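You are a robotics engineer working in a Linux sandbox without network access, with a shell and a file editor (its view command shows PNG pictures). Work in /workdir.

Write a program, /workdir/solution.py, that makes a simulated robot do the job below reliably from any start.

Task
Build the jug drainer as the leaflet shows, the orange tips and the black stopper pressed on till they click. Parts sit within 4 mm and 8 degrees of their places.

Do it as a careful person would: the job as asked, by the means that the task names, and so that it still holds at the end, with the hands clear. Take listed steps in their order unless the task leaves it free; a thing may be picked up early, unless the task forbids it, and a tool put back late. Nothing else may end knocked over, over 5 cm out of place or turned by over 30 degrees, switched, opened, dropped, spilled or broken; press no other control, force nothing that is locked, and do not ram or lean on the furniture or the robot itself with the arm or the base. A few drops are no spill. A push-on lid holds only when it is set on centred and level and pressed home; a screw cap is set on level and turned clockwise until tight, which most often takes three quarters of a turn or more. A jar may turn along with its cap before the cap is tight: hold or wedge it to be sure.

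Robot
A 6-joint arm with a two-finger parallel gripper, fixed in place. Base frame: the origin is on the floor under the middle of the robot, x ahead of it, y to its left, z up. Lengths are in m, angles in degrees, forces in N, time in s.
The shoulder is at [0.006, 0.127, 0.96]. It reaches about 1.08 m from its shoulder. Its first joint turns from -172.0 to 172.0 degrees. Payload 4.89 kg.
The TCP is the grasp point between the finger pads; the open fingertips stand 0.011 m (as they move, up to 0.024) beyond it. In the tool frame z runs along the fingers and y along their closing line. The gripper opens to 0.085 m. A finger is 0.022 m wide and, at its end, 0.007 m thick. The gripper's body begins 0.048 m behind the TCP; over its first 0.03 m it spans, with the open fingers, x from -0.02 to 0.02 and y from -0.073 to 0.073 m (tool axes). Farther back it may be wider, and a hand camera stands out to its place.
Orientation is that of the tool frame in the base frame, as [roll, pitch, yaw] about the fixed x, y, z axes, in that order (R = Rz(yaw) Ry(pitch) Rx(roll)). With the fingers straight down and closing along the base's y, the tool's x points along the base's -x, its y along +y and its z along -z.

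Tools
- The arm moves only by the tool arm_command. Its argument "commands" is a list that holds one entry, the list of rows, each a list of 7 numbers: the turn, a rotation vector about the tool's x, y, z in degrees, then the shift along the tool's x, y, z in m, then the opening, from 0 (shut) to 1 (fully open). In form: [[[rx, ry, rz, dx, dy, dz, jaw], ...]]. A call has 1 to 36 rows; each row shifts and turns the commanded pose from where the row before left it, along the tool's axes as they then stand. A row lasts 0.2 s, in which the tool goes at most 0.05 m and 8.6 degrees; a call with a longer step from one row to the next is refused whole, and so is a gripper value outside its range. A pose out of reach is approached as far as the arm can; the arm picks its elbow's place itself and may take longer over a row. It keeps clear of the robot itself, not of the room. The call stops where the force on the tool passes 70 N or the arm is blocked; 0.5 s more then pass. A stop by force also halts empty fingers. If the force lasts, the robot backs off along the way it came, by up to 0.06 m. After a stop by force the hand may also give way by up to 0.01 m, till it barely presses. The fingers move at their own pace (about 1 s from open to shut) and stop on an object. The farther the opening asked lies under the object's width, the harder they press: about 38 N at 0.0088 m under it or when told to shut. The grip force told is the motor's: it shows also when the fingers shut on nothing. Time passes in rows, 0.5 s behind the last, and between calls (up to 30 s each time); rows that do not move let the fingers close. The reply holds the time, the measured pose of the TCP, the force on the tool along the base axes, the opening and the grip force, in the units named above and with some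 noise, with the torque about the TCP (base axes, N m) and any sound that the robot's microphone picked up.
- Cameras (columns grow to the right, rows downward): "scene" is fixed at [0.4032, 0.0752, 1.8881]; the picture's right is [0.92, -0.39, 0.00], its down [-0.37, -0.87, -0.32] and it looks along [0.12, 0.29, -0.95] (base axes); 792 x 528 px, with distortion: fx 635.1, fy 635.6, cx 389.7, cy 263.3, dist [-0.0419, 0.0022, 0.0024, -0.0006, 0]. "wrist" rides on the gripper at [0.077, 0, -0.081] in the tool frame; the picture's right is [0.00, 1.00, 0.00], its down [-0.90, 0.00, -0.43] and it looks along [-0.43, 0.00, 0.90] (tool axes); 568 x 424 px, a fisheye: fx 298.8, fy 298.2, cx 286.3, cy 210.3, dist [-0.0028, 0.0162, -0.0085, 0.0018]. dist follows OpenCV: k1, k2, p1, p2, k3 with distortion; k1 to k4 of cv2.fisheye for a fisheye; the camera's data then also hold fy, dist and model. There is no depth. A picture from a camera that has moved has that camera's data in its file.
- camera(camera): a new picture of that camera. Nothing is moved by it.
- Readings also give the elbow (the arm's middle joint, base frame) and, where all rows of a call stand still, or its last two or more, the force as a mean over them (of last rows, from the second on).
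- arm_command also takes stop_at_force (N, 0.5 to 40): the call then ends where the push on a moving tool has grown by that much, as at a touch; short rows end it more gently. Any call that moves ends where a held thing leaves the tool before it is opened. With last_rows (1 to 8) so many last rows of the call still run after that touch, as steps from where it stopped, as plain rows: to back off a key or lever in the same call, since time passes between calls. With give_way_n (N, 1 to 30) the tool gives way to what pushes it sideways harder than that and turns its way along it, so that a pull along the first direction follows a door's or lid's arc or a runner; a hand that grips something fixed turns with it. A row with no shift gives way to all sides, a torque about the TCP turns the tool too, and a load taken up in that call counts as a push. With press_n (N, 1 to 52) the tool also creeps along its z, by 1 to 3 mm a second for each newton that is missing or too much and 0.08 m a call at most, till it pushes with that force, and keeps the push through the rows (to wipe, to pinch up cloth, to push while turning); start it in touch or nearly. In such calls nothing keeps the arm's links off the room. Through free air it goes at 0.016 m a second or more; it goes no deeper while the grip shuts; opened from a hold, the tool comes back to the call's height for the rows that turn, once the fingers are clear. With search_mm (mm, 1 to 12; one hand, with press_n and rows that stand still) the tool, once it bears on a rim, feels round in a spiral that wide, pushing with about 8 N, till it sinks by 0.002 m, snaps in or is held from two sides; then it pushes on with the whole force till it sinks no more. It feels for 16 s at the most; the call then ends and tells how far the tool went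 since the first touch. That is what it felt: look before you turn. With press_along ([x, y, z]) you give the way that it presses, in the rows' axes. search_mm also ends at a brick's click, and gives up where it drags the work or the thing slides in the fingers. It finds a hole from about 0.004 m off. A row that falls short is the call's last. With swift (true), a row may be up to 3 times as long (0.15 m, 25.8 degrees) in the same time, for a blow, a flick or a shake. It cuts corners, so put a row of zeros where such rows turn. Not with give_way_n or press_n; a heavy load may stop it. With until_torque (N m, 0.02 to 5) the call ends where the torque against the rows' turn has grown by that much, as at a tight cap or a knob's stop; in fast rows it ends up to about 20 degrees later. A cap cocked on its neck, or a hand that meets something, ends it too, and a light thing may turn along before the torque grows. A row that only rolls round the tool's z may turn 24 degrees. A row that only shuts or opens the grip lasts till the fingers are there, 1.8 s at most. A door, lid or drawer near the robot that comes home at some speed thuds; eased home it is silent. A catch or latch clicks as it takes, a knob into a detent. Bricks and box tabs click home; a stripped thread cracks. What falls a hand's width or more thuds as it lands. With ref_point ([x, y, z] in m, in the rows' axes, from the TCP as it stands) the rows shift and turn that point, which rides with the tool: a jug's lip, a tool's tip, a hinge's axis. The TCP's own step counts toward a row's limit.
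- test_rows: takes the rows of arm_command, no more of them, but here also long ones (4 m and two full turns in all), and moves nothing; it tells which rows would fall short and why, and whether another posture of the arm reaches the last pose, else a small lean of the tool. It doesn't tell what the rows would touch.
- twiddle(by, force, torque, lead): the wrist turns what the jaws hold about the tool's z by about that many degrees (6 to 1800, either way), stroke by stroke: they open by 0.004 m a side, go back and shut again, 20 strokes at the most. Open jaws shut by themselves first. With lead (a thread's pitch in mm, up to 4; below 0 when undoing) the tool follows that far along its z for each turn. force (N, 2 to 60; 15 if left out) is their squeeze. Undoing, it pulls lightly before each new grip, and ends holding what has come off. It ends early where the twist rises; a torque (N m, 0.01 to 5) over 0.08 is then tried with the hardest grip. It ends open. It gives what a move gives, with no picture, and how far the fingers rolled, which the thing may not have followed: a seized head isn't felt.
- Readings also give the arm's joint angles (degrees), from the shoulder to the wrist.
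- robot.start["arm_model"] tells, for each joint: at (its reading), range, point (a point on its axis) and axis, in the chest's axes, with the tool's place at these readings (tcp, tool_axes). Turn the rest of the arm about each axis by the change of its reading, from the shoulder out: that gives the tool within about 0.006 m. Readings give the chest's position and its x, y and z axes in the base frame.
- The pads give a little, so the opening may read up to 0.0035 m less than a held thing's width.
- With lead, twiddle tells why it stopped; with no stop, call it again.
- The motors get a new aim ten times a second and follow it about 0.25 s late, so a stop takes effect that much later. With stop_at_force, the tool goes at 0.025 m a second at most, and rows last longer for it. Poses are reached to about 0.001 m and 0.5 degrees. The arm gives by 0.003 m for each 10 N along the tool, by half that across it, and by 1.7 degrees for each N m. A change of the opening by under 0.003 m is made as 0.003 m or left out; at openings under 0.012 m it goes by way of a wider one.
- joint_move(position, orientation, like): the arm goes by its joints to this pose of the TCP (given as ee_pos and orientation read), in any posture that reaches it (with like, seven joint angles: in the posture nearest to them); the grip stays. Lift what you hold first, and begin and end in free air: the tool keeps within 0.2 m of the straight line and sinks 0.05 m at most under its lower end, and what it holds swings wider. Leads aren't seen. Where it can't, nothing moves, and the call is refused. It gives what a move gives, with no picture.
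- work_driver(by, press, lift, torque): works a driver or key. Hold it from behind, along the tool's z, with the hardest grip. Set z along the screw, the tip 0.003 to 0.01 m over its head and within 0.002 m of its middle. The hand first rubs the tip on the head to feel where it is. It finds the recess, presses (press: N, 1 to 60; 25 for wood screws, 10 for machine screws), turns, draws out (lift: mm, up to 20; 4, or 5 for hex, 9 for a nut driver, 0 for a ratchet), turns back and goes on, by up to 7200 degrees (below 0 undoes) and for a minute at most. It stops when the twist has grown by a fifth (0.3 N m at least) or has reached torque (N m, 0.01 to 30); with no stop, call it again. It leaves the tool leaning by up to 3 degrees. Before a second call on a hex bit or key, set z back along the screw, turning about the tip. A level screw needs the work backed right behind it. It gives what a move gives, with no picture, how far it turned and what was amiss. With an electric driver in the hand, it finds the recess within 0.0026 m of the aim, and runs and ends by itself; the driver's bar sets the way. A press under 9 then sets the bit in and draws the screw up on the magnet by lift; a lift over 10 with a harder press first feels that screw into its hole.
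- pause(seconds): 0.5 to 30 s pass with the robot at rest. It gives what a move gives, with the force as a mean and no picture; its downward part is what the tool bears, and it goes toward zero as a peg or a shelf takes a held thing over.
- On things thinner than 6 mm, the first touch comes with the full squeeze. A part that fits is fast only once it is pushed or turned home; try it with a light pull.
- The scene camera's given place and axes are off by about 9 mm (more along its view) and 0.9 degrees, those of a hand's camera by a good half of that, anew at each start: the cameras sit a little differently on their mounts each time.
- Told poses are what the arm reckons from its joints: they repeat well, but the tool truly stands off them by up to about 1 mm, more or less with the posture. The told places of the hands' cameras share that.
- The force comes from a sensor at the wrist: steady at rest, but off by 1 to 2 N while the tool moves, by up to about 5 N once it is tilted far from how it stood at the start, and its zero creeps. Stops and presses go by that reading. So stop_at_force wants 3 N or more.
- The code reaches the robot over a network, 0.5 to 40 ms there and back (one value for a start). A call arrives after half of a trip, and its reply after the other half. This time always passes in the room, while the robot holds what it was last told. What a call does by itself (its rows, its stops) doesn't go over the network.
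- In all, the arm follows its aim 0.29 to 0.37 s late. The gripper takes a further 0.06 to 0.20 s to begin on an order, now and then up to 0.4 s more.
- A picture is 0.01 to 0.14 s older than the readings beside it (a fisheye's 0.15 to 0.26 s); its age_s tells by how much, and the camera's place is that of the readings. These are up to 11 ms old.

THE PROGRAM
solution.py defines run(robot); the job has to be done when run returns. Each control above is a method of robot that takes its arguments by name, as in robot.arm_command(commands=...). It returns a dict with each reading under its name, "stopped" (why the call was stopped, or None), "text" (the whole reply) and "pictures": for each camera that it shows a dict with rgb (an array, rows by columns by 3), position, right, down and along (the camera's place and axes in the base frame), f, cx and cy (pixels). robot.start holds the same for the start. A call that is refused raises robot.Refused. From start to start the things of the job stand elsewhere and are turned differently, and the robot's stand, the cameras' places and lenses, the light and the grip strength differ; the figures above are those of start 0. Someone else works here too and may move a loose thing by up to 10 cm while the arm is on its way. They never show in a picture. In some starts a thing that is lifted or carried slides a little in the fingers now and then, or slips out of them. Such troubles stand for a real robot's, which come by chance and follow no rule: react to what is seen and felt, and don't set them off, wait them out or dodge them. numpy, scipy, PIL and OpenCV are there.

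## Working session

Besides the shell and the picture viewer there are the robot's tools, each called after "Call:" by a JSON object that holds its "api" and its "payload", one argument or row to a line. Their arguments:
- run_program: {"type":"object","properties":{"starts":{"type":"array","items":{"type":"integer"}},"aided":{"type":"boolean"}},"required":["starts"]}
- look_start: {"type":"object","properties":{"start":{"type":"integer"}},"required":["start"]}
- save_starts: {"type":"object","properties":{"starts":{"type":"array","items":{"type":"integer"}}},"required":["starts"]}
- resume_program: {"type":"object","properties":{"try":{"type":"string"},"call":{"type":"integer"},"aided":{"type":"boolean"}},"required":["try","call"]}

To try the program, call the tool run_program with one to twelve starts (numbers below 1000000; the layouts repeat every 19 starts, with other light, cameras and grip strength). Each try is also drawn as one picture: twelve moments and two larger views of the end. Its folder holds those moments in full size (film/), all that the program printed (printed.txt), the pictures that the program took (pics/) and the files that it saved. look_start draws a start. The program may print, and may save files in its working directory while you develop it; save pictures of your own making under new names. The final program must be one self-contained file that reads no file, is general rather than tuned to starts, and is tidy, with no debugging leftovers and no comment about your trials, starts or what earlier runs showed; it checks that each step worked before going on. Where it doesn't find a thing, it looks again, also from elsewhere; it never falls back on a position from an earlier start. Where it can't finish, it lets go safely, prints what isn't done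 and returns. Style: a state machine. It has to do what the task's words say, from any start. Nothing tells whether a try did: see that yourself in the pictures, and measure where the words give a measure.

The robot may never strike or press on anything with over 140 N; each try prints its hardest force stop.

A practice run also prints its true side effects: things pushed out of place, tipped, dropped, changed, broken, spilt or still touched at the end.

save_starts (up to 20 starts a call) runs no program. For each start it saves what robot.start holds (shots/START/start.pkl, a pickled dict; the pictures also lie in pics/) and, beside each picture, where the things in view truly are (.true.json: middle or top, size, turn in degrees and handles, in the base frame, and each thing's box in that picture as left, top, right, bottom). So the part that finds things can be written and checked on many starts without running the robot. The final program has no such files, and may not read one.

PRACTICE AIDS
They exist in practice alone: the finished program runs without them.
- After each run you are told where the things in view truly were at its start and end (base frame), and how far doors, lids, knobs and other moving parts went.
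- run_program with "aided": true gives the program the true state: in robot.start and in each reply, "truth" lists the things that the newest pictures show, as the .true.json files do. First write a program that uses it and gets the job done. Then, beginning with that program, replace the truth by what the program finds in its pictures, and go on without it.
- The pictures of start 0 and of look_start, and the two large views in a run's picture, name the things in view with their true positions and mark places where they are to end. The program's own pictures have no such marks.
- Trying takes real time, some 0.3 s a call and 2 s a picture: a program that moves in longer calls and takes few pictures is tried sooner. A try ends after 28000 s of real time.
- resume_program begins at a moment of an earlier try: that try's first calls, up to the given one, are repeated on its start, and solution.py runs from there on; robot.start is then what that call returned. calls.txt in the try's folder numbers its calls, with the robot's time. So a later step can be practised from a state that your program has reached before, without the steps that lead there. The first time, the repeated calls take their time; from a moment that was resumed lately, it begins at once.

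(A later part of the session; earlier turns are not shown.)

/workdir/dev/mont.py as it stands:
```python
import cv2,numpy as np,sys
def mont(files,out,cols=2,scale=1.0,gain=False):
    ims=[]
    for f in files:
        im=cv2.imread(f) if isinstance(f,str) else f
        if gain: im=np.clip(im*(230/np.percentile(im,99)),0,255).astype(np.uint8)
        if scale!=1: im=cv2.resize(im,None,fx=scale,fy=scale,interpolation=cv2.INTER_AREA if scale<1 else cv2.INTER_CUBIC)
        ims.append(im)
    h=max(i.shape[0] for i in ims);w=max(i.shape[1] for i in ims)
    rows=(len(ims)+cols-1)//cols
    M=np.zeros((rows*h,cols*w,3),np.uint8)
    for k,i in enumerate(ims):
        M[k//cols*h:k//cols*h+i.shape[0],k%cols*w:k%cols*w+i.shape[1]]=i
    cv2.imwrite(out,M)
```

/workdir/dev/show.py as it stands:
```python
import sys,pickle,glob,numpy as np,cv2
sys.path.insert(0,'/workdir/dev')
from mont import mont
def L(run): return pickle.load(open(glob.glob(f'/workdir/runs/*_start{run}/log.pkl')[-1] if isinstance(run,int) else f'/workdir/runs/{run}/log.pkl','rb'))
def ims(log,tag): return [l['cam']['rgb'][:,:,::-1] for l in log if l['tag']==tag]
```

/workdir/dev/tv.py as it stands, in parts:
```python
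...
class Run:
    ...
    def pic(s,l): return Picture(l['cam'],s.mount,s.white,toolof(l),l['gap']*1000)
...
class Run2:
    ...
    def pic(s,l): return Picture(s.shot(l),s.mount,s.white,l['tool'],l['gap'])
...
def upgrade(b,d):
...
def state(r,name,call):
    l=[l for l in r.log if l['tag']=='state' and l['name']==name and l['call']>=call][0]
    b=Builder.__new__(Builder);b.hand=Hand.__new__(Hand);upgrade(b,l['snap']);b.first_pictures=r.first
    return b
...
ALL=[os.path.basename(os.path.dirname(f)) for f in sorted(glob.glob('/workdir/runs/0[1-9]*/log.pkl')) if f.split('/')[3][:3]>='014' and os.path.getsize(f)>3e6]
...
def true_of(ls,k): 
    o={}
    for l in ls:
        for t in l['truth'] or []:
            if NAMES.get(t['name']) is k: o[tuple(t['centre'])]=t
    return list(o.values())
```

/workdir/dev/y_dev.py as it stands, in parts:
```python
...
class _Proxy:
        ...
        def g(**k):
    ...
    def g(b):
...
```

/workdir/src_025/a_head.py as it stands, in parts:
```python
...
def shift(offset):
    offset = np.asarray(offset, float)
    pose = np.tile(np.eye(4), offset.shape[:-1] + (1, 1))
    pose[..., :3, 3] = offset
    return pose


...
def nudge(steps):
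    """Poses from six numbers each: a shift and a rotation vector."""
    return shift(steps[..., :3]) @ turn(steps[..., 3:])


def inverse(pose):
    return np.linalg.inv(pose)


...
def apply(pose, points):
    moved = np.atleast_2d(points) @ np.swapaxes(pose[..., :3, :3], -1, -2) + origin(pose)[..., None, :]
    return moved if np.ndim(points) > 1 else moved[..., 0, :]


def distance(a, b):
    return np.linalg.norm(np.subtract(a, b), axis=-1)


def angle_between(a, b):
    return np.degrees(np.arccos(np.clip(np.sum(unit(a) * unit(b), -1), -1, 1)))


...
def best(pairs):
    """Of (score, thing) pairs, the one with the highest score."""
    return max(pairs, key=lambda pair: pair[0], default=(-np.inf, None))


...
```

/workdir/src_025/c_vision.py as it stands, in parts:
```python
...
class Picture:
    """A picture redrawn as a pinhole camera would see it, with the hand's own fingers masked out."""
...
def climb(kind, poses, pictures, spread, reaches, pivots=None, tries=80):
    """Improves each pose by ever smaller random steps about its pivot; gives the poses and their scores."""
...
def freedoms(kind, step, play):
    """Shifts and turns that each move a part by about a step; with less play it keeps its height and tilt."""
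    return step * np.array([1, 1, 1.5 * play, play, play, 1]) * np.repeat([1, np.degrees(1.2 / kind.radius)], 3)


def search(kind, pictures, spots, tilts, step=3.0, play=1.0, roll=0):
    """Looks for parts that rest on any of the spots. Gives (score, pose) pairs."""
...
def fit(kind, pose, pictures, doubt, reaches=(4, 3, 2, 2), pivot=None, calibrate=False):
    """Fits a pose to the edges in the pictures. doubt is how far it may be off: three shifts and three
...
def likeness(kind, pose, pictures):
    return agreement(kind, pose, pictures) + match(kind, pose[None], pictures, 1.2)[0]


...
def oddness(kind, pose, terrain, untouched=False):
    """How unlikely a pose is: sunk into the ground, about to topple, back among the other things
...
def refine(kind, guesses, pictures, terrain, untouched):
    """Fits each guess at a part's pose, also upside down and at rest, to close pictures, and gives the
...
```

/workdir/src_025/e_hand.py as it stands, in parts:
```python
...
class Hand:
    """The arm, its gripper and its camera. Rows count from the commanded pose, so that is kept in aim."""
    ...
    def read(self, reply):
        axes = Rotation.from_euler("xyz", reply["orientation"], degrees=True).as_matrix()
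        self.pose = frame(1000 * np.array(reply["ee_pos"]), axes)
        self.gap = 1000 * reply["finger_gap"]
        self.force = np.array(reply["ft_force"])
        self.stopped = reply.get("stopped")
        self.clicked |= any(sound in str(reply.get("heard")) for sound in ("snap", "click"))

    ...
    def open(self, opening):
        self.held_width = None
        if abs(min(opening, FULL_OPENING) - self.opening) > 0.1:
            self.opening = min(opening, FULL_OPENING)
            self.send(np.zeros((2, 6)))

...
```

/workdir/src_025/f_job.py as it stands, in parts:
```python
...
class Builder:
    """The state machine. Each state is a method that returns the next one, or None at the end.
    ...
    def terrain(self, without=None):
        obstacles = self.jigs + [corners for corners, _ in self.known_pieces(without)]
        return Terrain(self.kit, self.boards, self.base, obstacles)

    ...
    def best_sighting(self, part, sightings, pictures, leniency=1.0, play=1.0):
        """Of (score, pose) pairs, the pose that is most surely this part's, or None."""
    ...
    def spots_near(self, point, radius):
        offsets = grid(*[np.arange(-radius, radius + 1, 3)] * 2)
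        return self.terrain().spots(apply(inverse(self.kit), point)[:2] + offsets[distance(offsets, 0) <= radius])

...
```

```bash
cd /workdir; cat dev/tv.py; echo ------; cat dev/t52.py; echo ------; cat dev/t53.py; echo -----; cat dev/t54.py; echo -----; cat dev/y_dev.py; echo ----; cat dev/h_drop.py; python dev/s.py 025_start7{5,6,7,8,9} 025_start8{0,1}
```

```text
import sys,pickle,glob,time
sys.path.insert(0,'/workdir/dev')
from mont import mont
from show import L
for f in sorted(glob.glob('/workdir/src/[a-x]_*.py')): exec(compile(open(f).read(),f,'exec'))
np.set_printoptions(precision=2,suppress=True,linewidth=200)
NAMES={'jug post':POST,'splash collar':COLLAR,'post tip':TIP,'lid hoop':HOOP,'drain stopper':STOPPER,'drain disc':DISC,'spoon holder':HOLDER,'holder divider':DIVIDER}
RUNS=['009_start%d'%k for k in(3,4,5,7,8,10,11,12,13,14,15,19)]+['008_start%d'%k for k in(1,2,9,18)]+['007_start6']
def toolof(l): return frame(l['p']*1000,l['R'])
class Run:
    def __init__(s,name):
        s.log=L(name);s.name=name;B,yaw=s.log[0]['base'];s.base=shift(B*1000)@turn(Z,yaw);k=s.log[0]['cal']
        s.mount=shift(k[:3])@turn(-k[3:6])
        s.white=np.median([Picture(l['cam'],s.mount,None,toolof(l),l['gap']*1000).white for l in s.log[1:5]],0)
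    def pic(s,l): return Picture(l['cam'],s.mount,s.white,toolof(l),l['gap']*1000)
    def tagged(s,t): return [l for l in s.log if l['tag']==t]
def truepose(t):
    k=NAMES[t['name']];return k,shift(np.array(t['centre'])*1000)@turn(Z,t['yaw'])@shift(-k.middle)
def draw(p,items,box=60,scale=3,at=None):
    im=np.clip(p.rgb[:,:,::-1]*215,0,255).astype(np.uint8);im[p.valid==0]=im[p.valid==0]//2+np.uint8([0,0,60])
    P=[p.project(apply(T,k.outline(origin(inverse(T)@p.camera),int(max(60,2*k.radius)))[0])) for k,T in items]
    o=np.zeros(2,int)
    if box:
        m=((P[0].min(0)+P[0].max(0))/2 if at is None else p.project(at)).astype(int);o=np.clip(m,box,np.array(im.shape[1::-1])-box)-box;im=im[o[1]:o[1]+2*box,o[0]:o[0]+2*box]
    im=cv2.resize(im,None,fx=scale,fy=scale,interpolation=cv2.INTER_CUBIC)
    for px in P:
        for q in (px-o+.5)*scale-.5:
            if abs(q).max()<5000: cv2.circle(im,(int(q[0]*16),int(q[1]*16)),12,(255,0,255),-1,cv2.LINE_AA,4)
    return im
class Run2:
    def __init__(s,name):
        s.log=L(name);s.name=name;l=[l for l in s.log if l['tag']=='survey'][0];s.mount=l['mount'];s.white=l['white'];s.base=l['base']
        s.truth0={}
    def shot(s,l): c=dict(l['cam']);c['rgb']=cv2.imdecode(c['png'],1);return c
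    def pic(s,l): return Picture(s.shot(l),s.mount,s.white,l['tool'],l['gap'])
    def tagged(s,t,kind=None): return [l for l in s.log if l['tag']==t and (kind is None or l['kind']==kind)]
    def builder(s):
        b=Builder.__new__(Builder);b.boards,b.jigs,b.parts,b.empty_places,b.shunned,b.misses=[],[],[],[],[],[];b.part=None;b.sources={};b.kind=None;b.adopt_base(s.base);return b
KINDS={k.name:k for k in LEAFLET_ORDER}
def at(r,tag,call): return [l for l in r.log if l['tag']==tag and l['call']>call]
_h=open('/workdir/dev/y_dev.py').read();exec(_h[_h.index('def _snap'):_h.index('def _wrap')])
def upgrade(b,d):
    d=dict(d);d['plan']=d['plan'] and {'opening':d['plan']['width']+13,**d['plan']};src=d.pop('sources',{});d.setdefault('blocks',0);d.setdefault('misses',[]);_restore(b,d)
    J=[]
    for j in b.jigs:
        if len(j)==16 and abs(np.ptp(j[:,2])-15)<.1:
            m=j.mean(0);m[2]=j[:,2].min();v=np.linalg.svd((j-j.mean(0))[:,:2])[2][0];J+=[lathe((7.5,0),(7.5,15))+m+s*26*np.r_[v,0] for s in(-1,1)]
        else: J.append(j)
    b.jigs=J
    if b.part and (d['kind'],d['seat']) in src: b.part.source=src[d['kind'],d['seat']]
def state(r,name,call):
    l=[l for l in r.log if l['tag']=='state' and l['name']==name and l['call']>=call][0]
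    b=Builder.__new__(Builder);b.hand=Hand.__new__(Hand);upgrade(b,l['snap']);b.first_pictures=r.first
    return b
Run2.first=cached_property(lambda s:[s.pic(l) for l in s.tagged('survey')[:10]]);Run2.first.__set_name__(Run2,'first')

import os
ALL=[os.path.basename(os.path.dirname(f)) for f in sorted(glob.glob('/workdir/runs/0[1-9]*/log.pkl')) if f.split('/')[3][:3]>='014' and os.path.getsize(f)>3e6]
_RE={}
for _f in glob.glob('/workdir/dev/recal*.pkl'): _RE.update(pickle.load(open(_f,'rb')))
_init=Run2.__init__
def _i(s,name,re=True):
    _init(s,name)
    if re and name in _RE:
        s.base,s.mount=_RE[name]
        s.white=np.mean([Picture(s.shot(l),s.mount,None,l['tool'],l['gap']).white for l in s.tagged('find_base')[-2:]],0)
Run2.__init__=_i
def true_of(ls,k): 
    o={}
    for l in ls:
        for t in l['truth'] or []:
            if NAMES.get(t['name']) is k: o[tuple(t['centre'])]=t
    return list(o.values())
------
# replay locate on touched parts; record score terms and whether the result is true
exec(open('/workdir/dev/tv.py').read())
rows=[]
for name in [n for n in ALL if n>'017'][int(sys.argv[1])::2]:
    r=Run2(name);S=[l for l in r.log if l['tag']=='state']
    for p,s,n in zip(S,S[1:],S[2:]):
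        if s['name']!='locate' or s['snap']['kind'].split()[-1] not in sys.argv[2:]: continue
        b=state(r,'locate',s['call']);part=b.part;k=b.kind
        if part.source is None and b.attempts<2: continue
        ls=[l for l in r.log if l['tag']=='locate' and s['call']<l['call']<=n['call']];ps=[r.pic(l) for l in ls]
        if not ps: continue
        spots = b.spots_near(part.middle, 12);spots = np.vstack([spots, spots * (1, 1, 0) + apply(part.pose, k.corners)[:, 2].min() * Z])
        G=[q for q in [part.pose]+[b.best_sighting(part, search(k, ps, spots, [t]), ps, 0.8) for t in k.rests] if q is not None]
        ter=b.terrain(without=part);P=refine(k,G,ps,ter,part.source is None);m=apply(P,k.middle)
        T=true_of(ls,k);t=T and min(T,key=lambda t:distance(m,np.array(t['centre'])*1000));e=distance(m,np.array(t['centre'])*1000) if t else 999
        pieces=[replace(k,pieces=[q]) for q in (k.pieces[0],k.pieces[1],k.pieces[4])] if k is HOOP else []
        rows.append(dict(run=name,call=s['call'],kind=k.name,err=e,at=apply(inverse(b.kit),m),tilt=angle_between(P[:3,2],Z),match=match(k,P[None],ps,1.5)[0],agree=agreement(k,P,ps),scr=scrutiny(k,P,ps),odd=oddness(k,P,ter),cred=b.credit(part,1,P)-1,
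            each=[agreement(k,P,[q]) for q in ps],parts=[agreement(q,P,ps) for q in pieces]))
pickle.dump(rows,open('/tmp/r%s.pkl'%sys.argv[1],'wb'))
------
import pickle,numpy as np
np.set_printoptions(precision=2,suppress=True,linewidth=220)
R=sum([pickle.load(open('/tmp/r%d.pkl'%i,'rb')) for i in(0,1)],[])
for k in sorted({r['kind'] for r in R}):
  for good in(1,0):
    S=sorted([r for r in R if r['kind']==k and (r['err']<9)==good],key=lambda r:r['match']+r['scr']-r['odd']+r['cred'],reverse=not good);print(k,'TRUE' if good else 'GHOST',len(S))
    for r in S[:14]: print('  ',r['run'][2:],r['call'],'err %.0f'%r['err'],r['at'].round(),'tilt %.0f total %.2f m %.2f a %.2f odd %.2f cred %.2f'%(r['tilt'],r['match']+r['scr']-r['odd']+r['cred'],r['match'],r['agree'],r['odd'],r['cred']),np.array(r['each']),np.array(r['parts']))
-----
# show locate pictures with the pose that came out: RUN call...
exec(open('/workdir/dev/tv.py').read())
r=Run2(sys.argv[1]);S=[l for l in r.log if l['tag']=='state'];rows=[]
for c in sys.argv[2:]:
    s,n=[(s,n) for s,n in zip(S,S[1:]) if s['call']>=int(c) and s['name'] in('locate','seek','verify')][0]
    ls=[l for l in r.log if l['tag']==s['name'] and s['call']<l['call']<=n['call']][:3];d=n['snap'];part=d['parts'][d['part']];k=KINDS[part['kind']]
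    T=part['pose'] if part['pose'] is not None else s['snap']['parts'][d['part']]['pose']
    ims=[draw(r.pic(l),[(k,T)],box=100,scale=2) for l in ls];ims+=[ims[0]*0]*(3-len(ims));cv2.putText(ims[0],'%d %s'%(s['call'],s['name']),(5,20),0,.7,(0,0,255),2);rows.append(np.hstack(ims))
cv2.imwrite('/workdir/view/a.png',np.vstack(rows))
-----


# ======================= dev harness
import pickle as _pk, time as _tm, traceback as _tb
np.set_printoptions(precision=1,suppress=True,linewidth=200)
_LOG=[];_OUT=[];_B=[None];_ST=['']
def say(*a): _OUT.append(' '.join(str(x) for x in a))
class _Proxy:
    def __init__(s,r): s.r=r;s.start=r.start;s.Refused=r.Refused;s.last=r.start;s.n=0
    def __getattr__(s,name):
        f=getattr(s.r,name)
        def g(**k):
            s.n+=1
            try: o=f(**k)
            except s.r.Refused as e: say('   REFUSED',e);raise
            if 'ee_pos' in o: s.last=o
            if name=='camera':
                b=_B[0];c=dict(o['pictures'][k['camera']]);c['png']=cv2.imencode('.png',c.pop('rgb'))[1]
                _LOG.append(dict(tag=_ST[0],call=s.n,cam=c,tool=b.hand.pose,gap=b.hand.gap,truth=o.get('truth'),mount=b.hand.mount,white=b.hand.white,base=b.base,kind=b.kind and b.kind.name,seat=b.seat,pose=b.part and b.part.pose,grip=b.plan and b.plan.grip,keys=list(o)))
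            x={a:v for a,v in o.items() if a in('heard','stopped') and v or a.startswith('the tool')}
            if x or 'press_n' in k: say('   >',s.n,{a:v for a,v in k.items() if a!='commands'},str(x)[:230],o.get('ft_force'),'z %.1f'%(1000*o['ee_pos'][2]) if 'ee_pos' in o else '')
            return o
        return g
def _where(b,T,k):
    return '%s tilt %.0f'%(apply(inverse(b.kit)@T,k.middle),angle_between(T[:3,2],Z))
def _truth(b,kind,near):
    names={'post':'jug post','collar':'splash collar','orange tip':'post tip','hoop':'lid hoop','stopper':'drain stopper','divider':'holder divider'}
    c=[t for l in [l for l in _LOG if l['tag']!='state'][-2:] for t in l['truth'] or [] if t['name']==names.get(kind.name,kind.name)]
    if not c: return ''
    t=min(c,key=lambda t:distance(np.array(t['centre'])*1000,near));return 'ERR %s true tilt %d'%(near-np.array(t['centre'])*1000,t['tilt'])
def _snap(b):
    import copy
    d={k:v for k,v in vars(b).items() if k not in('robot','hand','parts','part','kind','plan','_g','first_pictures')}
    d['parts']=[dict(vars(p),kind=p.kind.name) for p in b.parts];d['part']=b.parts.index(b.part) if b.part in b.parts else None
    d['kind']=b.kind and b.kind.name;d['plan']=b.plan and vars(b.plan);d['hand']={k:v for k,v in vars(b.hand).items() if k!='robot'}
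    return copy.deepcopy(d)
def _restore(b,d):
    import copy
    d=copy.deepcopy(d);K={k.name:k for k in LEAFLET_ORDER};vars(b.hand).update(d.pop('hand'));vars(b).update(d)
    b.parts=[Part(**dict(p,kind=K[p['kind']])) for p in d['parts']];b.part=None if d['part'] is None else b.parts[d['part']]
    b.kind=K.get(d['kind']);b.plan=d['plan'] and Plan(**d['plan']);b._g=b.plan and b.plan.grip
def _wrap(name):
    f=getattr(Builder,name)
    def g(b):
        _ST[0]=name;r=b.robot;t=_tm.process_time();say('%s call %d t=%.0f %s %s'%(name.upper(),r.n,r.last['clock'],b.kind.name if b.kind else '',b.seat))
        _LOG.append(dict(tag='state',name=name,call=r.n,snap=_snap(b),truth=None))
        try: nxt=f(b)
        except (Slipped,Blocked) as e: say('   EXC',type(e).__name__,'err',origin(b.hand.pose),_tb.extract_tb(e.__traceback__)[1].line[:70]);raise
        if name in('locate','verify','seek') and b.part and b.part.pose is not None: say('  ',_where(b,b.part.pose,b.kind),_truth(b,b.kind,b.part.middle),'seat',b.part.seat)
        if name=='calibrate': say('   mount',origin(b.hand.mount),rotation_vector(np.eye(4),b.hand.mount),'base',origin(b.base))
        if name=='survey':
            for p in [p for p in b.parts if b.kind in(None,p.kind) and p.seat is None]: say('    ',p.kind.name,p.pose is not None and _where(b,p.pose,p.kind))
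        if name=='pick' and b.plan:
            p=b.plan;say('   plan cost %.1f final %s w %s lean %.0f->%.0f gap %.1f'%(p.cost,p.final,p.width,angle_between((p.start@p.grip)[:3,2],-Z),angle_between((p.end@p.grip)[:3,2],-Z),b.hand.gap),origin(p.grip));b._g=p.grip
        if name=='align': d=inverse(b._g)@b.plan.grip;say('   slip',origin(d),rotation_vector(np.eye(4),d),'goal z %.1f'%origin(b.plan.end@b.plan.grip)[2])
        if _tm.process_time()-t>3: say('   cpu %.0f'%(_tm.process_time()-t))
        return _HOOK(b,name,nxt)
    setattr(Builder,name,g)
for _n in('shove find_base calibrate survey choose locate seek pick carry align insert press_home set_down verify recover back_off inspect give_up').split(): _wrap(_n)
_move=Hand.move
def _m(h,goal,pace=40.,touch=None):
    r=_move(h,goal,pace,touch);e=origin(h.pose)-origin(goal)
    if not r and distance(e,0)>1.3: say('   lag',e,pace)
    return r
Hand.move=_m
def _HOOK(b,name,nxt): return nxt
def run(robot):
    r=_Proxy(robot);b=_B[0]=Builder(r)
    try: b.run()
    except Exception: say(_tb.format_exc());print(_tb.format_exc()[-600:])
    finally:
        _pk.dump(_LOG,open('log.pkl','wb'));open('o.txt','w').write('\n'.join(_OUT))
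----

_R=[None];_DROP=[None];_DONE=set();_SKIP=[0]
_send=Hand.send
def _s(h,steps,**o):
    if _DROP[0] is not None and h.held_width and 'press_n' not in o:
        if _DROP[0]<len(steps):
            n=_DROP[0];_DROP[0]=None
            rows=[[*map(float,s),(h.opening if i<n else min(h.gap+8,85))/85] for i,s in enumerate(list(steps[:n+3]))]
            rows=(rows+[[0]*6+[min(h.gap+8,85)/85]]*2)[:36]
            h.opening=min(h.gap+8,85);h.read(h.robot.arm_command(commands=[rows]));h.aim=h.pose;h.held_width=None
            say('   DROPPED at',apply(inverse(_B[0].kit),origin(h.pose)));raise Slipped
        _DROP[0]-=len(steps)
    return _send(h,steps,**o)
Hand.send=_s
def _HOOK(b,name,nxt):
    if _R[0] is None: _R[0]=np.random.default_rng(int(b.robot.start['pictures']['scene']['rgb'].sum()))
    key=(b.kind and b.kind.name,b.seat)
    if name=='pick' and b.hand.held_width and key not in _DONE:
        _DONE.add(key)
        if _R[0].random()<(0.25 if len(b.kind.seats)>1 else 0.4): _DROP[0]=int(_R[0].integers(0,42))
    if name in('align','set_down'): _DROP[0]=None
    return nxt
025_start75 orange tip 1 251: lpcaihslpdlpdl=I; hoop 0 392: l~sl=I; divider 0 590: lpcaiaivI
025_start76 collar 0 125: l~slpl=I; collar 2 213: l~sl~sl=I; orange tip 2 354: lpRsl=I; hoop 2 465: lpcaiaiv; divider 0 581: l=I
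025_start77 collar 0 127: l~sl=I; orange tip 1 277: lplsl=I; hoop 2 411: lpcaiaiv; stopper 0 442: lpdl=I; divider 0 545: lpcaiaivI
025_start78 collar 1 151: l~sl=I; hoop 2 387: l~slpNIlpIlpIlpIlslsSsSsSsSsS!
025_start79 divider 0 461: l=I
025_start80 post 1 71: l~BIlslpcaiaivI; collar 0 180: lpIlsl=I; orange tip 2 364: lpcaiaihsl=I; divider 0 612: lpcaiaivI
025_start81 post 2 100: l~sl=I; collar 0 160: l~sl=I; collar 1 216: lpIlsl=I; divider 0 562: l=I
```

```bash
cd /workdir; export OMP_NUM_THREADS=1 OPENBLAS_NUM_THREADS=1; python dev/v.py 025_start78 387 520 | cut -c1-200 | head -80; python dev/t54.py 025_start78 458 486
```

```text
hoop 2: |LOCAT387 [356.2 -61.9 54.5] tilt 0 |PICK391 c0.3T w 58 lean 0->0 gap 57.6 [0. 0. 64.] |CARRY398 > 400 {} {'the held thing left the tool'} [0.3, -0.6, 0.9] z 832.4 EXC Slipped err [435. 535.7 
hoop 2: |LOCAT411 [-59.3 -62. 24.6] tilt 90 |PICK418 c18.5F w 6 lean 22->22 gap 85.1 [-25.2 26. 0.2] |SHOVE418
hoop 2: |INSPE425
hoop 2: |LOCAT433 [-51.8 -85.3 27.9] tilt 89 |PICK440 c8.9F w 6 lean 2->2 gap 18.8 [-22.7 26. 53.3]
hoop 2: |INSPE450
hoop 2: |LOCAT458 [-59.6 -97.4 18.6] tilt 88 |PICK466 c10.5F w 6 lean 16->10 gap 18.8 [-21. 26. 61.1]
hoop 2: |INSPE478
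hoop 2: |LOCAT486 [-58.8 -98. 20.7] tilt 86 |PICK493 c11.0F w 12 lean 37->23 gap 24.9 [-21.1 16.7 85. ]
hoop 2: |INSPE503
hoop 2: |LOCAT511 [-58.8 -98. 20.7] tilt 86 |SEEK518 [-59.9 -104.6 35.5] tilt 105
```

View /workdir/view/a.png

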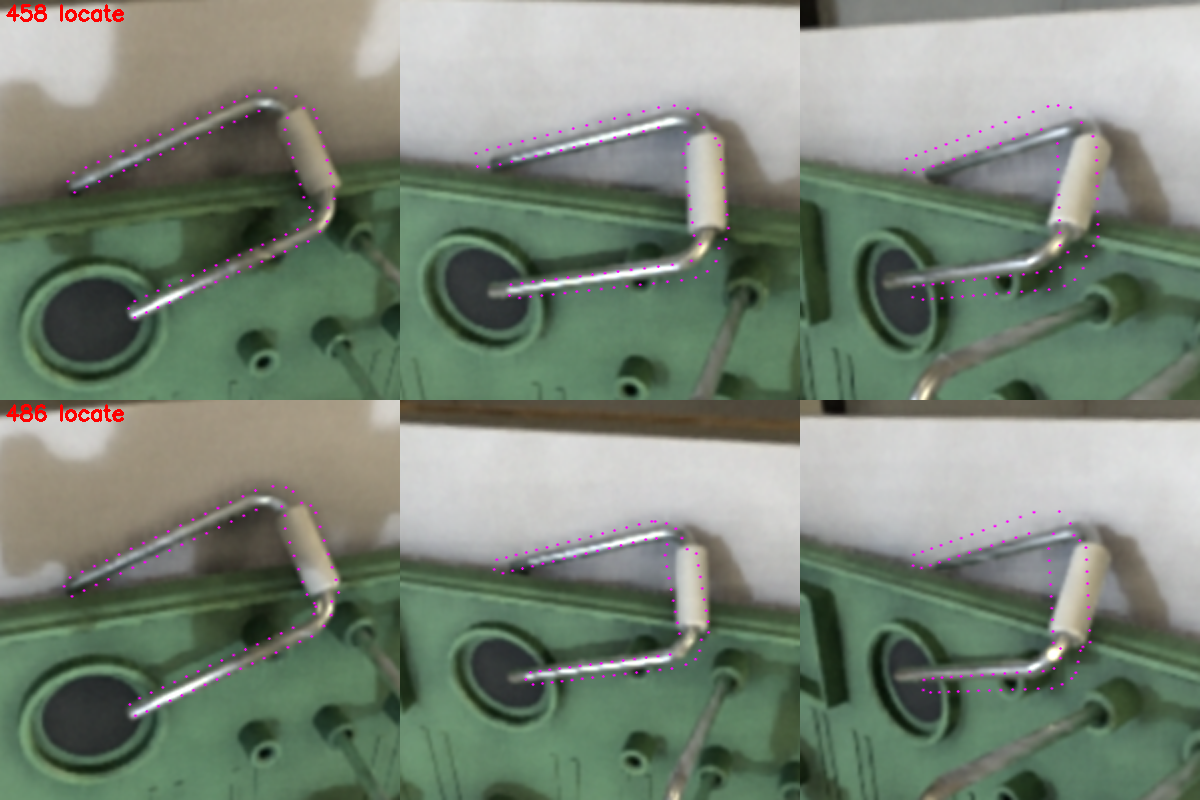

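```bash
cd /workdir; export OMP_NUM_THREADS=1 OPENBLAS_NUM_THREADS=1; cat > dev/t55.py <<'E'
# cache locate cases on touched parts: guesses + what is needed to replay refine
exec(open('/workdir/dev/tv.py').read())
import os;os.makedirs('/tmp/loc',exist_ok=True)
for name in [n for n in ALL if n>'017'][int(sys.argv[1])::2]:
    r=Run2(name);S=[l for l in r.log if l['tag']=='state']
    for p,s,n in zip(S,S[1:],S[2:]):
        if s['name']!='locate' or os.path.exists('/tmp/loc/%s_%d.pkl'%(name,s['call'])): continue
        b=state(r,'locate',s['call']);part=b.part;k=b.kind
        if part.source is None: continue
        ls=[l for l in r.log if l['tag']=='locate' and s['call']<l['call']<=n['call']]
        if not ls or n['name'] not in('pick','seek'): continue
        ps=[r.pic(l) for l in ls]
        spots = b.spots_near(part.middle, 12);spots = np.vstack([spots, spots * (1, 1, 0) + apply(part.pose, k.corners)[:, 2].min() * Z])
        G=[q for q in [part.pose]+[b.best_sighting(part, search(k, ps, spots, [t]), ps, 0.8) for t in k.rests] if q is not None]
        pickle.dump(dict(run=name,call=s['call'],snap=s['snap'],G=G,ls=ls,mount=r.mount,white=r.white,truth=true_of(ls,k),nxt=n['name']),open('/tmp/loc/%s_%d.pkl'%(name,s['call']),'wb'))
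E
time (python dev/t55.py 0 & python dev/t55.py 1; wait); ls /tmp/loc | wc -l; du -sh /tmp/loc; df -h /tmp | tail -1
```

```text
376
335M	/tmp/loc
/dev/vda        252G   13G   69G  16% /
real	5m14.697s
user	10m12.814s
sys	0m2.782s
```

```bash
cd /workdir; export OMP_NUM_THREADS=1 OPENBLAS_NUM_THREADS=1; cat > dev/lc.py <<'E'
exec(open('/workdir/dev/tv.py').read())
def load(f):
    c=pickle.load(open(f,'rb'));b=Builder.__new__(Builder);b.hand=Hand.__new__(Hand);upgrade(b,c['snap'])
    ps=[]
    for l in c['ls']:
        s=dict(l['cam']);s['rgb']=cv2.imdecode(s['png'],1);ps.append(Picture(s,c['mount'],c['white'],l['tool'],l['gap']))
    return c,b,ps
def terr(c,k,P):
    m=apply(P,k.middle)
    if not c['truth']: return -1,-1
    t=min(c['truth'],key=lambda t:distance(m,np.array(t['centre'])*1000));tl=angle_between(P[:3,2],Z)
    return distance(m,np.array(t['centre'])*1000),(min(abs(tl-t['tilt']),abs(180-tl-t['tilt'])) if k.reversible else abs(tl-t['tilt']))
E
cat > dev/t56.py <<'E'
exec(open('/workdir/dev/lc.py').read())
def wide(kind,guesses,ps,n,ang,sh):
    rnd=np.random.default_rng(1);guesses=np.array(guesses if kind.reversible else [*guesses,*(g@kind.flip for g in guesses)])
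    G=guesses[np.arange(n)%len(guesses)]
    ab=shift(apply(G,kind.middle));st=rnd.normal(size=(n,6))*np.r_[sh/3,sh/3,sh,ang,ang,ang/3]
    P=ab@nudge(st)@inverse(ab)@G
    P,s=climb(kind,P,ps,freedoms(kind,3,1),[3,3,2.5,2.5],tries=30)
    P=P[np.argsort(-s)[:10]]
    P,s=climb(kind,P,ps,freedoms(kind,2,1),[2.5,2,2,2,1.5,1.5,1.2,1],tries=150)
    F=[fit(kind,p,ps,freedoms(kind,1.7,1)) for p in P[np.argsort(-s)[:4]]]
    return best((likeness(kind,p,ps),p) for p in F)
out=[]
for f in sorted(glob.glob('/tmp/loc/*.pkl'))[int(sys.argv[1])::2]:
    c,b,ps=load(f);k=b.kind;ter=b.terrain(without=b.part)
    t0=time.time();P=refine(k,c['G'],ps,ter,False);t1=time.time()
    s,W=wide(k,c['G'],ps,300,20,6);t2=time.time()
    out.append(dict(f=f[9:-4],kind=k.name,nxt=c['nxt'],P=P,W=W,lp=likeness(k,P,ps),lw=s,ep=terr(c,k,P),ew=terr(c,k,W),d=distance(apply(P,k.middle),apply(W,k.middle)),t=(t1-t0,t2-t1),op=oddness(k,P,ter),ow=oddness(k,W,ter)))
pickle.dump(out,open('/tmp/w%s.pkl'%sys.argv[1],'wb'))
E
time (python dev/t56.py 0 & python dev/t56.py 1; wait); cat > dev/t57.py <<'E'
import pickle,numpy as np
R=sum([pickle.load(open('/tmp/w%d.pkl'%i,'rb')) for i in(0,1)],[])
print(np.mean([r['t'] for r in R],0))
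for r in sorted(R,key=lambda r:(r['kind'],r['lp']-r['lw'])):
    if r['lw']-r['lp']>0.08: print(r['f'][2:],r['kind'],r['nxt'],'like %.2f -> %.2f  err %.1f/%.0f -> %.1f/%.0f d %.1f odd %.2f %.2f'%(r['lp'],r['lw'],*r['ep'],*r['ew'],r['d'],r['op'],r['ow']))
E
python dev/t57.py
```

```text
[0.3539741  0.34422468]
4_start72_224 collar pick like 1.54 -> 1.64  err 1.5/0 -> 0.7/1 d 1.0 odd 0.00 0.00
0_start50_1004 divider seek like 0.76 -> 1.49  err 11.7/1 -> 1.9/1 d 12.5 odd 0.00 0.00
7_start41_796 divider seek like 0.19 -> 0.88  err 11.7/10 -> 4.2/1 d 10.4 odd 0.00 0.00
0_start50_1116 divider seek like 0.87 -> 1.30  err 10.1/1 -> 3.4/1 d 9.1 odd 0.00 0.00
0_start50_1052 divider seek like 1.05 -> 1.41  err 5.3/1 -> 2.7/1 d 7.1 odd 0.00 0.00
3_start62_727 divider seek like 0.46 -> 0.74  err 22.4/60 -> 12.2/66 d 29.6 odd 0.02 0.30
3_start62_617 divider seek like 0.55 -> 0.79  err 31.0/73 -> 32.2/63 d 11.7 odd 0.00 0.16
3_start62_705 divider seek like 0.57 -> 0.77  err 31.0/75 -> 33.0/64 d 12.3 odd 0.00 0.16
3_start62_628 divider seek like 0.56 -> 0.69  err 30.9/73 -> 40.6/71 d 10.8 odd 0.00 0.06
3_start62_595 divider seek like 0.62 -> 0.74  err 44.1/69 -> 45.8/69 d 2.4 odd 0.09 0.03
3_start62_606 divider seek like 0.67 -> 0.77  err 38.9/71 -> 33.7/63 d 17.2 odd 0.07 0.15
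0_start47_614 drain disc pick like 0.52 -> 0.83  err 228.9/132 -> 230.4/126 d 15.0 odd 0.12 0.42
0_start47_593 drain disc pick like 0.50 -> 0.81  err 227.0/132 -> 217.1/41 d 19.7 odd 0.12 0.42
0_start47_662 drain disc pick like 0.54 -> 0.83  err 226.5/132 -> 221.8/60 d 11.9 odd 0.12 0.23
7_start43_723 drain disc pick like 1.38 -> 1.67  err 0.4/0 -> 19.7/174 d 20.2 odd 0.00 0.30
7_start43_752 drain disc pick like 1.39 -> 1.67  err 0.4/0 -> 19.6/174 d 20.0 odd 0.00 0.30
7_start43_696 drain disc pick like 1.49 -> 1.77  err 1.9/3 -> 19.9/151 d 21.8 odd 0.00 0.30
0_start47_637 drain disc pick like 0.51 -> 0.78  err 224.8/132 -> 222.5/127 d 16.1 odd 0.12 0.42
7_start43_779 drain disc pick like 1.48 -> 1.74  err 3.2/3 -> 18.9/149 d 22.0 odd 0.00 0.30
7_start46_530 drain disc pick like 1.49 -> 1.73  err 2.7/4 -> 19.8/176 d 21.7 odd 0.00 0.26
0_start52_574 drain disc pick like 1.55 -> 1.77  err 3.3/5 -> 19.2/176 d 22.5 odd 0.00 0.26
0_start49_675 drain disc pick like 0.58 -> 0.79  err 848.1/132 -> 838.7/122 d 10.7 odd 0.00 0.08
7_start43_667 drain disc pick like 1.37 -> 1.56  err 3.3/5 -> 19.2/138 d 22.5 odd 0.00 0.25
0_start47_706 drain disc pick like 0.52 -> 0.70  err 239.7/132 -> 240.0/125 d 17.7 odd 0.12 0.42
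0_start47_728 drain disc pick like 0.67 -> 0.85  err 236.3/132 -> 235.0/124 d 2.3 odd 0.12 0.12
3_start62_504 drain disc pick like 1.43 -> 1.61  err 0.4/1 -> 20.1/138 d 20.3 odd 0.00 0.29
0_start49_765 drain disc pick like 0.68 -> 0.86  err 849.1/132 -> 850.2/122 d 8.9 odd 0.00 0.00
0_start52_596 drain disc pick like 1.40 -> 1.56  err 1.7/1 -> 18.7/141 d 20.3 odd 0.00 0.29
0_start49_787 drain disc pick like 0.69 -> 0.83  err 849.2/132 -> 849.0/121 d 6.2 odd 0.00 0.00
0_start52_619 drain disc pick like 1.37 -> 1.50  err 0.9/0 -> 19.0/144 d 19.9 odd 0.00 0.30
0_start47_576 drain disc pick like 0.82 -> 0.93  err 223.3/132 -> 224.1/125 d 10.0 odd 0.12 0.29
7_start45_616 drain disc seek like 1.18 -> 1.29  err 2.0/0 -> 2.5/1 d 0.6 odd 0.00 0.00
0_start49_629 drain disc pick like 0.69 -> 0.79  err 825.3/118 -> 821.5/117 d 5.2 odd 0.00 0.05
0_start49_652 drain disc pick like 0.68 -> 0.77  err 837.5/119 -> 830.2/120 d 14.7 odd 0.00 0.15
0_start49_696 drain disc pick like 0.61 -> 0.70  err 856.5/132 -> 853.0/120 d 10.4 odd 0.00 0.18
0_start49_717 drain disc pick like 0.64 -> 0.72  err 855.5/132 -> 847.5/121 d 12.9 odd 0.00 0.18
7_start42_378 hoop pick like 0.44 -> 1.12  err 12.1/1 -> 8.3/1 d 15.0 odd 0.30 0.30
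7_start42_609 hoop seek like 0.32 -> 0.86  err 383.2/84 -> 387.8/152 d 30.4 odd 0.00 0.39
4_start73_715 hoop seek like 0.54 -> 1.07  err 523.0/83 -> 522.8/95 d 30.9 odd 0.12 0.42
4_start73_804 hoop seek like 0.60 -> 1.10  err 521.1/81 -> 523.7/96 d 34.7 odd 0.12 0.42
7_start42_533 hoop seek like 0.38 -> 0.81  err 406.9/2 -> 424.0/153 d 20.0 odd 0.00 0.27
4_start73_751 hoop seek like 0.61 -> 1.04  err 513.2/84 -> 518.5/96 d 37.0 odd 0.12 0.42
4_start68_802 hoop seek like 0.55 -> 0.95  err 129.1/88 -> 120.9/70 d 16.1 odd 0.30 0.30
5_start78_458 hoop pick like 0.88 -> 1.27  err -1.0/-1 -> -1.0/-1 d 2.3 odd 0.00 0.00
4_start68_471 hoop seek like 0.75 -> 1.13  err 233.0/87 -> 230.5/70 d 14.2 odd 0.12 0.63
0_start51_450 hoop pick like 0.56 -> 0.93  err 34.0/4 -> 29.1/32 d 13.5 odd 0.00 0.30
4_start73_928 hoop seek like 0.79 -> 1.16  err 548.5/84 -> 548.2/95 d 7.3 odd 0.12 0.42
4_start73_679 hoop seek like 0.61 -> 0.97  err 513.5/83 -> 521.7/100 d 26.2 odd 0.12 0.26
4_start68_702 hoop seek like 0.68 -> 1.01  err 251.0/77 -> 258.9/92 d 16.4 odd 0.18 0.30
0_start53_525 hoop pick like 0.83 -> 1.15  err 15.4/1 -> 4.0/13 d 16.8 odd 0.00 0.30
4_start68_894 hoop seek like 0.77 -> 1.09  err 228.3/100 -> 235.3/94 d 7.5 odd 0.02 0.12
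4_start68_534 hoop seek like 0.83 -> 1.15  err 218.3/96 -> 220.5/100 d 10.5 odd 0.36 0.30
0_start52_942 hoop seek like 0.88 -> 1.20  err 12.7/32 -> 4.4/1 d 9.5 odd 0.00 0.00
5_start78_511 hoop seek like 0.98 -> 1.29  err -1.0/-1 -> -1.0/-1 d 3.9 odd 0.00 0.00
0_start52_811 hoop pick like 1.00 -> 1.30  err 15.8/34 -> 1.2/3 d 15.3 odd 0.00 0.00
4_start73_507 hoop seek like 0.52 -> 0.82  err 54.1/87 -> 38.2/59 d 21.7 odd 0.00 0.30
5_start78_525 hoop seek like 1.02 -> 1.31  err -1.0/-1 -> -1.0/-1 d 10.7 odd 0.06 0.00
5_start78_486 hoop pick like 1.02 -> 1.31  err -1.0/-1 -> -1.0/-1 d 1.6 odd 0.02 0.01
0_start53_458 hoop pick like 0.77 -> 1.05  err 11.1/44 -> 3.2/6 d 8.9 odd 0.00 0.00
0_start50_721 hoop pick like 1.01 -> 1.29  err 5.4/4 -> 2.2/0 d 7.3 odd 0.00 0.00
4_start68_715 hoop seek like 0.72 -> 1.00  err 149.3/88 -> 139.9/92 d 20.2 odd 0.30 0.30
3_start63_648 hoop seek like 0.92 -> 1.19  err 461.8/53 -> 464.3/38 d 10.0 odd 0.42 0.42
0_start53_445 hoop seek like 0.54 -> 0.80  err 29.6/44 -> 45.9/39 d 19.1 odd 0.00 0.30
0_start51_481 hoop pick like 0.74 -> 0.99  err 30.9/163 -> 22.3/122 d 12.7 odd 0.05 0.00
3_start63_756 hoop seek like 0.82 -> 1.07  err 470.0/54 -> 473.7/38 d 19.7 odd 0.42 0.42
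4_start68_595 hoop seek like 0.74 -> 0.98  err 372.0/95 -> 369.0/104 d 12.9 odd 0.42 0.42
0_start52_1120 hoop seek like 0.77 -> 1.00  err 648.8/8 -> 652.3/24 d 12.1 odd 0.42 0.42
7_start43_318 hoop pick like 1.04 -> 1.27  err 1.2/0 -> 1.1/1 d 2.2 odd 0.00 0.00
4_start73_903 hoop pick like 0.81 -> 1.04  err 534.4/83 -> 548.1/66 d 26.9 odd 0.12 0.42
4_start68_460 hoop seek like 0.64 -> 0.87  err 252.6/2 -> 250.7/32 d 5.8 odd 0.12 0.34
0_start51_494 hoop pick like 0.75 -> 0.97  err 30.9/163 -> 24.4/127 d 12.0 odd 0.09 0.00
4_start73_864 hoop seek like 0.96 -> 1.19  err 543.9/104 -> 548.6/97 d 32.5 odd 0.42 0.42
3_start63_577 hoop seek like 0.92 -> 1.14  err 435.3/44 -> 443.8/35 d 10.1 odd 0.42 0.42
3_start63_723 hoop seek like 0.91 -> 1.13  err 468.0/74 -> 465.7/66 d 6.2 odd 0.17 0.33
4_start73_776 hoop pick like 0.98 -> 1.19  err 543.2/82 -> 544.4/96 d 17.9 odd 0.12 0.42
3_start63_556 hoop pick like 0.92 -> 1.13  err 431.7/54 -> 439.2/50 d 8.2 odd 0.42 0.42
0_start51_474 hoop pick like 0.80 -> 1.00  err 30.3/165 -> 24.1/124 d 11.9 odd 0.03 0.00
3_start63_590 hoop pick like 0.96 -> 1.16  err 461.9/58 -> 459.8/64 d 4.4 odd 0.42 0.42
4_start73_890 hoop seek like 0.95 -> 1.15  err 549.0/93 -> 547.2/95 d 15.5 odd 0.42 0.42
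3_start67_752 hoop pick like 1.08 -> 1.27  err 11.3/12 -> 2.7/2 d 8.7 odd 0.21 0.09
4_start73_877 hoop seek like 0.82 -> 1.02  err 574.1/83 -> 567.1/74 d 22.9 odd 0.12 0.45
0_start52_1160 hoop pick like 0.83 -> 1.02  err 692.7/0 -> 694.1/114 d 15.4 odd 0.12 0.42
3_start63_745 hoop seek like 0.94 -> 1.13  err 452.2/48 -> 449.3/38 d 11.4 odd 0.42 0.42
0_start52_855 hoop pick like 1.07 -> 1.26  err 5.0/22 -> 2.8/4 d 5.7 odd 0.00 0.00
4_start68_815 hoop seek like 0.74 -> 0.93  err 92.2/87 -> 96.4/85 d 17.5 odd 0.00 0.30
0_start52_1131 hoop seek like 0.81 -> 1.00  err 539.8/5 -> 536.9/158 d 14.1 odd 0.12 0.42
3_start63_513 hoop seek like 0.57 -> 0.76  err 237.9/53 -> 237.7/112 d 3.1 odd 0.12 0.12
0_start52_985 hoop seek like 0.59 -> 0.78  err 124.7/57 -> 129.1/61 d 14.0 odd 0.00 0.30
0_start51_462 hoop pick like 0.81 -> 0.99  err 28.2/165 -> 23.7/124 d 10.4 odd 0.00 0.00
0_start52_974 hoop seek like 0.49 -> 0.68  err 247.0/32 -> 236.3/140 d 14.1 odd 0.12 0.38
7_start42_393 hoop pick like 0.97 -> 1.15  err 12.5/7 -> 4.9/2 d 12.8 odd 0.00 0.18
4_start73_764 hoop pick like 1.01 -> 1.19  err 542.8/80 -> 544.8/82 d 18.8 odd 0.12 0.44
3_start63_703 hoop pick like 0.89 -> 1.07  err 468.0/76 -> 470.6/67 d 7.3 odd 0.15 0.31
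4_start68_789 hoop seek like 0.95 -> 1.13  err 157.4/80 -> 159.3/98 d 6.3 odd 0.20 0.17
4_start68_497 hoop pick like 1.00 -> 1.18  err 218.6/91 -> 222.1/102 d 6.6 odd 0.20 0.36
4_start68_547 hoop seek like 0.97 -> 1.14  err 221.8/102 -> 216.3/115 d 10.8 odd 0.12 0.37
0_start51_468 hoop pick like 0.77 -> 0.94  err 30.3/166 -> 22.6/123 d 12.2 odd 0.05 0.00
4_start68_521 hoop seek like 1.01 -> 1.18  err 215.2/89 -> 227.1/101 d 17.0 odd 0.42 0.33
0_start52_998 hoop seek like 0.87 -> 1.04  err 14.1/32 -> 21.6/2 d 14.2 odd 0.00 0.00
4_start73_634 hoop seek like 0.65 -> 0.81  err 533.8/2 -> 524.9/4 d 19.6 odd 0.12 0.42
4_start73_728 hoop pick like 0.90 -> 1.07  err 533.7/86 -> 536.2/81 d 14.8 odd 0.12 0.35
4_start68_582 hoop seek like 0.59 -> 0.75  err 266.3/87 -> 264.2/74 d 3.3 odd 0.12 0.45
0_start52_901 hoop pick like 1.17 -> 1.33  err 6.9/12 -> 0.9/0 d 7.8 odd 0.00 0.00
3_start67_412 hoop seek like 0.63 -> 0.79  err 82.4/39 -> 74.6/52 d 9.5 odd 0.30 0.30
0_start52_441 hoop pick like 1.13 -> 1.28  err 11.9/0 -> 4.3/6 d 7.7 odd 0.00 0.00
4_start73_692 hoop pick like 0.98 -> 1.13  err 540.3/95 -> 539.2/82 d 19.6 odd 0.12 0.45
0_start51_523 hoop pick like 1.08 -> 1.23  err 1.7/2 -> 0.8/0 d 1.8 odd 0.00 0.01
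0_start50_766 hoop seek like 0.56 -> 0.70  err 40.9/1 -> 27.9/39 d 20.9 odd 0.00 0.00
0_start52_1217 hoop pick like 0.92 -> 1.07  err 528.3/169 -> 520.8/165 d 10.8 odd 0.12 0.12
4_start68_907 hoop seek like 0.88 -> 1.02  err 122.5/81 -> 123.8/92 d 4.5 odd 0.04 0.03
0_start51_488 hoop pick like 0.79 -> 0.93  err 29.6/164 -> 21.8/124 d 13.1 odd 0.04 0.00
0_start53_423 hoop pick like 0.84 -> 0.98  err 13.3/49 -> 22.7/43 d 10.5 odd 0.00 0.18
0_start52_1072 hoop pick like 0.91 -> 1.05  err 644.5/17 -> 650.4/43 d 10.2 odd 0.42 0.42
0_start51_501 hoop pick like 0.82 -> 0.95  err 28.9/165 -> 31.1/147 d 8.0 odd 0.07 0.01
0_start51_376 hoop pick like 0.94 -> 1.07  err 8.2/2 -> 6.7/10 d 8.2 odd 0.00 0.06
0_start52_1142 hoop pick like 0.74 -> 0.87  err 698.7/88 -> 700.5/100 d 10.1 odd 0.12 0.42
0_start52_1051 hoop seek like 0.76 -> 0.89  err 684.8/86 -> 683.9/122 d 23.1 odd 0.12 0.42
0_start52_1043 hoop pick like 0.90 -> 1.02  err 666.3/28 -> 673.7/127 d 8.9 odd 0.42 0.42
4_start73_817 hoop pick like 0.94 -> 1.06  err 554.0/101 -> 551.3/127 d 20.8 odd 0.42 0.53
3_start66_450 hoop pick like 1.05 -> 1.17  err 2.6/1 -> 2.2/2 d 4.4 odd 0.00 0.03
0_start50_636 hoop pick like 1.11 -> 1.23  err 13.6/21 -> 3.1/2 d 16.0 odd 0.00 0.00
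0_start52_460 hoop pick like 1.10 -> 1.21  err 4.4/0 -> 2.5/3 d 2.8 odd 0.00 0.00
3_start63_378 hoop seek like 0.61 -> 0.72  err 280.9/82 -> 291.8/74 d 12.3 odd 0.12 0.22
3_start67_426 hoop pick like 1.12 -> 1.23  err 2.5/0 -> 1.5/1 d 2.3 odd 0.12 0.12
0_start52_1030 hoop seek like 0.65 -> 0.75  err 523.5/89 -> 512.2/122 d 13.5 odd 0.12 0.42
0_start52_771 hoop pick like 1.20 -> 1.30  err 1.2/2 -> 1.2/0 d 1.2 odd 0.00 0.00
4_start73_841 hoop pick like 1.03 -> 1.13  err 558.3/100 -> 551.3/119 d 10.4 odd 0.16 0.46
0_start52_1064 hoop pick like 0.86 -> 0.96  err 643.9/12 -> 651.3/35 d 9.4 odd 0.42 0.42
3_start63_545 hoop seek like 0.81 -> 0.91  err 286.2/89 -> 291.8/81 d 7.1 odd 0.12 0.20
3_start67_463 hoop pick like 1.20 -> 1.30  err 2.6/0 -> 1.5/1 d 2.7 odd 0.12 0.12
3_start63_734 hoop seek like 0.96 -> 1.06  err 472.5/53 -> 468.4/50 d 5.6 odd 0.42 0.42
3_start67_482 hoop pick like 1.16 -> 1.26  err 3.0/0 -> 2.2/0 d 2.9 odd 0.12 0.12
3_start67_444 hoop pick like 1.19 -> 1.29  err 3.0/0 -> 1.6/1 d 3.0 odd 0.12 0.12
0_start52_1097 hoop pick like 0.91 -> 1.00  err 646.5/16 -> 650.8/125 d 9.4 odd 0.42 0.42
3_start63_692 hoop seek like 0.80 -> 0.88  err 443.8/90 -> 444.9/78 d 11.9 odd 0.12 0.42
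0_start51_397 hoop pick like 1.24 -> 1.32  err 2.4/1 -> 1.4/0 d 2.9 odd 0.00 0.00
4_start73_602 hoop seek like 0.84 -> 0.93  err 28.8/34 -> 33.7/11 d 8.6 odd 0.00 0.30
4_start68_843 hoop pick like 1.00 -> 1.08  err 170.7/91 -> 153.6/99 d 28.4 odd 0.00 0.13
7_start44_728 orange tip pick like 1.46 -> 1.59  err 1.0/6 -> 1.2/0 d 2.1 odd 0.00 0.00
3_start65_422 orange tip pick like 1.60 -> 1.74  err 0.8/0 -> 6.9/179 d 7.6 odd 0.00 0.11
7_start44_455 orange tip pick like 1.47 -> 1.59  err 1.0/6 -> 0.7/1 d 1.5 odd 0.00 0.00
4_start68_358 orange tip pick like 1.48 -> 1.60  err 0.6/0 -> 7.2/177 d 7.5 odd 0.00 0.10
7_start45_238 orange tip pick like 1.54 -> 1.65  err 0.7/0 -> 0.8/2 d 1.0 odd 0.00 0.00
7_start44_371 orange tip pick like 1.44 -> 1.56  err 1.0/6 -> 0.9/1 d 1.8 odd 0.00 0.00
7_start44_602 orange tip pick like 1.43 -> 1.54  err 1.0/6 -> 0.6/0 d 1.5 odd 0.00 0.00
7_start44_623 orange tip pick like 1.48 -> 1.58  err 1.1/6 -> 0.8/1 d 1.7 odd 0.00 0.00
3_start65_314 orange tip pick like 1.67 -> 1.75  err 1.1/0 -> 0.6/0 d 0.7 odd 0.00 0.00
4_start71_248 post pick like 0.99 -> 1.15  err 1.0/1 -> 0.9/1 d 1.4 odd 0.00 0.00
5_start80_96 post seek like 0.15 -> 0.26  err -1.0/-1 -> -1.0/-1 d 85.3 odd 0.00 0.30
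4_start71_186 post pick like 0.97 -> 1.07  err 1.0/1 -> 0.3/1 d 0.8 odd 0.00 0.00
4_start71_115 post pick like 0.94 -> 1.03  err 1.2/1 -> 0.6/0 d 1.7 odd 0.00 0.00
3_start64_148 post pick like 1.15 -> 1.24  err 1.7/2 -> 1.4/1 d 1.4 odd 0.00 0.00
0_start50_122 post pick like 1.46 -> 1.54  err 2.7/1 -> 1.7/0 d 1.7 odd 0.00 0.00
0_start51_907 spoon holder seek like 0.21 -> 0.74  err 158.3/0 -> 174.3/0 d 19.2 odd 0.00 0.30
0_start51_766 spoon holder seek like 0.20 -> 0.69  err 158.9/0 -> 174.7/1 d 17.3 odd 0.00 0.25
0_start51_872 spoon holder seek like 0.40 -> 0.75  err 180.1/0 -> 178.8/1 d 17.2 odd 0.00 0.30
0_start51_736 spoon holder seek like 0.42 -> 0.69  err 167.0/0 -> 178.3/1 d 21.7 odd 0.00 0.30
0_start51_813 spoon holder seek like 0.47 -> 0.70  err 405.9/81 -> 409.4/64 d 18.5 odd 0.30 0.25
4_start71_794 spoon holder pick like 0.99 -> 1.21  err 1.0/0 -> 5.5/3 d 6.4 odd 0.00 0.12
4_start71_775 spoon holder pick like 1.65 -> 1.82  err 1.4/0 -> 1.4/88 d 0.0 odd 0.00 0.00
3_start61_608 spoon holder pick like 1.60 -> 1.75  err 0.6/0 -> 0.6/180 d 0.0 odd 0.00 0.00
7_start45_545 stopper pick like 1.29 -> 1.68  err -1.0/-1 -> -1.0/-1 d 1.6 odd 0.00 0.00
7_start43_540 stopper pick like 1.55 -> 1.66  err -1.0/-1 -> -1.0/-1 d 1.5 odd 0.00 0.00
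7_start43_571 stopper pick like 1.63 -> 1.72  err -1.0/-1 -> -1.0/-1 d 0.6 odd 0.00 0.00
7_start43_513 stopper pick like 1.61 -> 1.70  err -1.0/-1 -> -1.0/-1 d 0.7 odd 0.00 0.00
real	2m33.411s
user	4m56.675s
sys	0m1.954s
```

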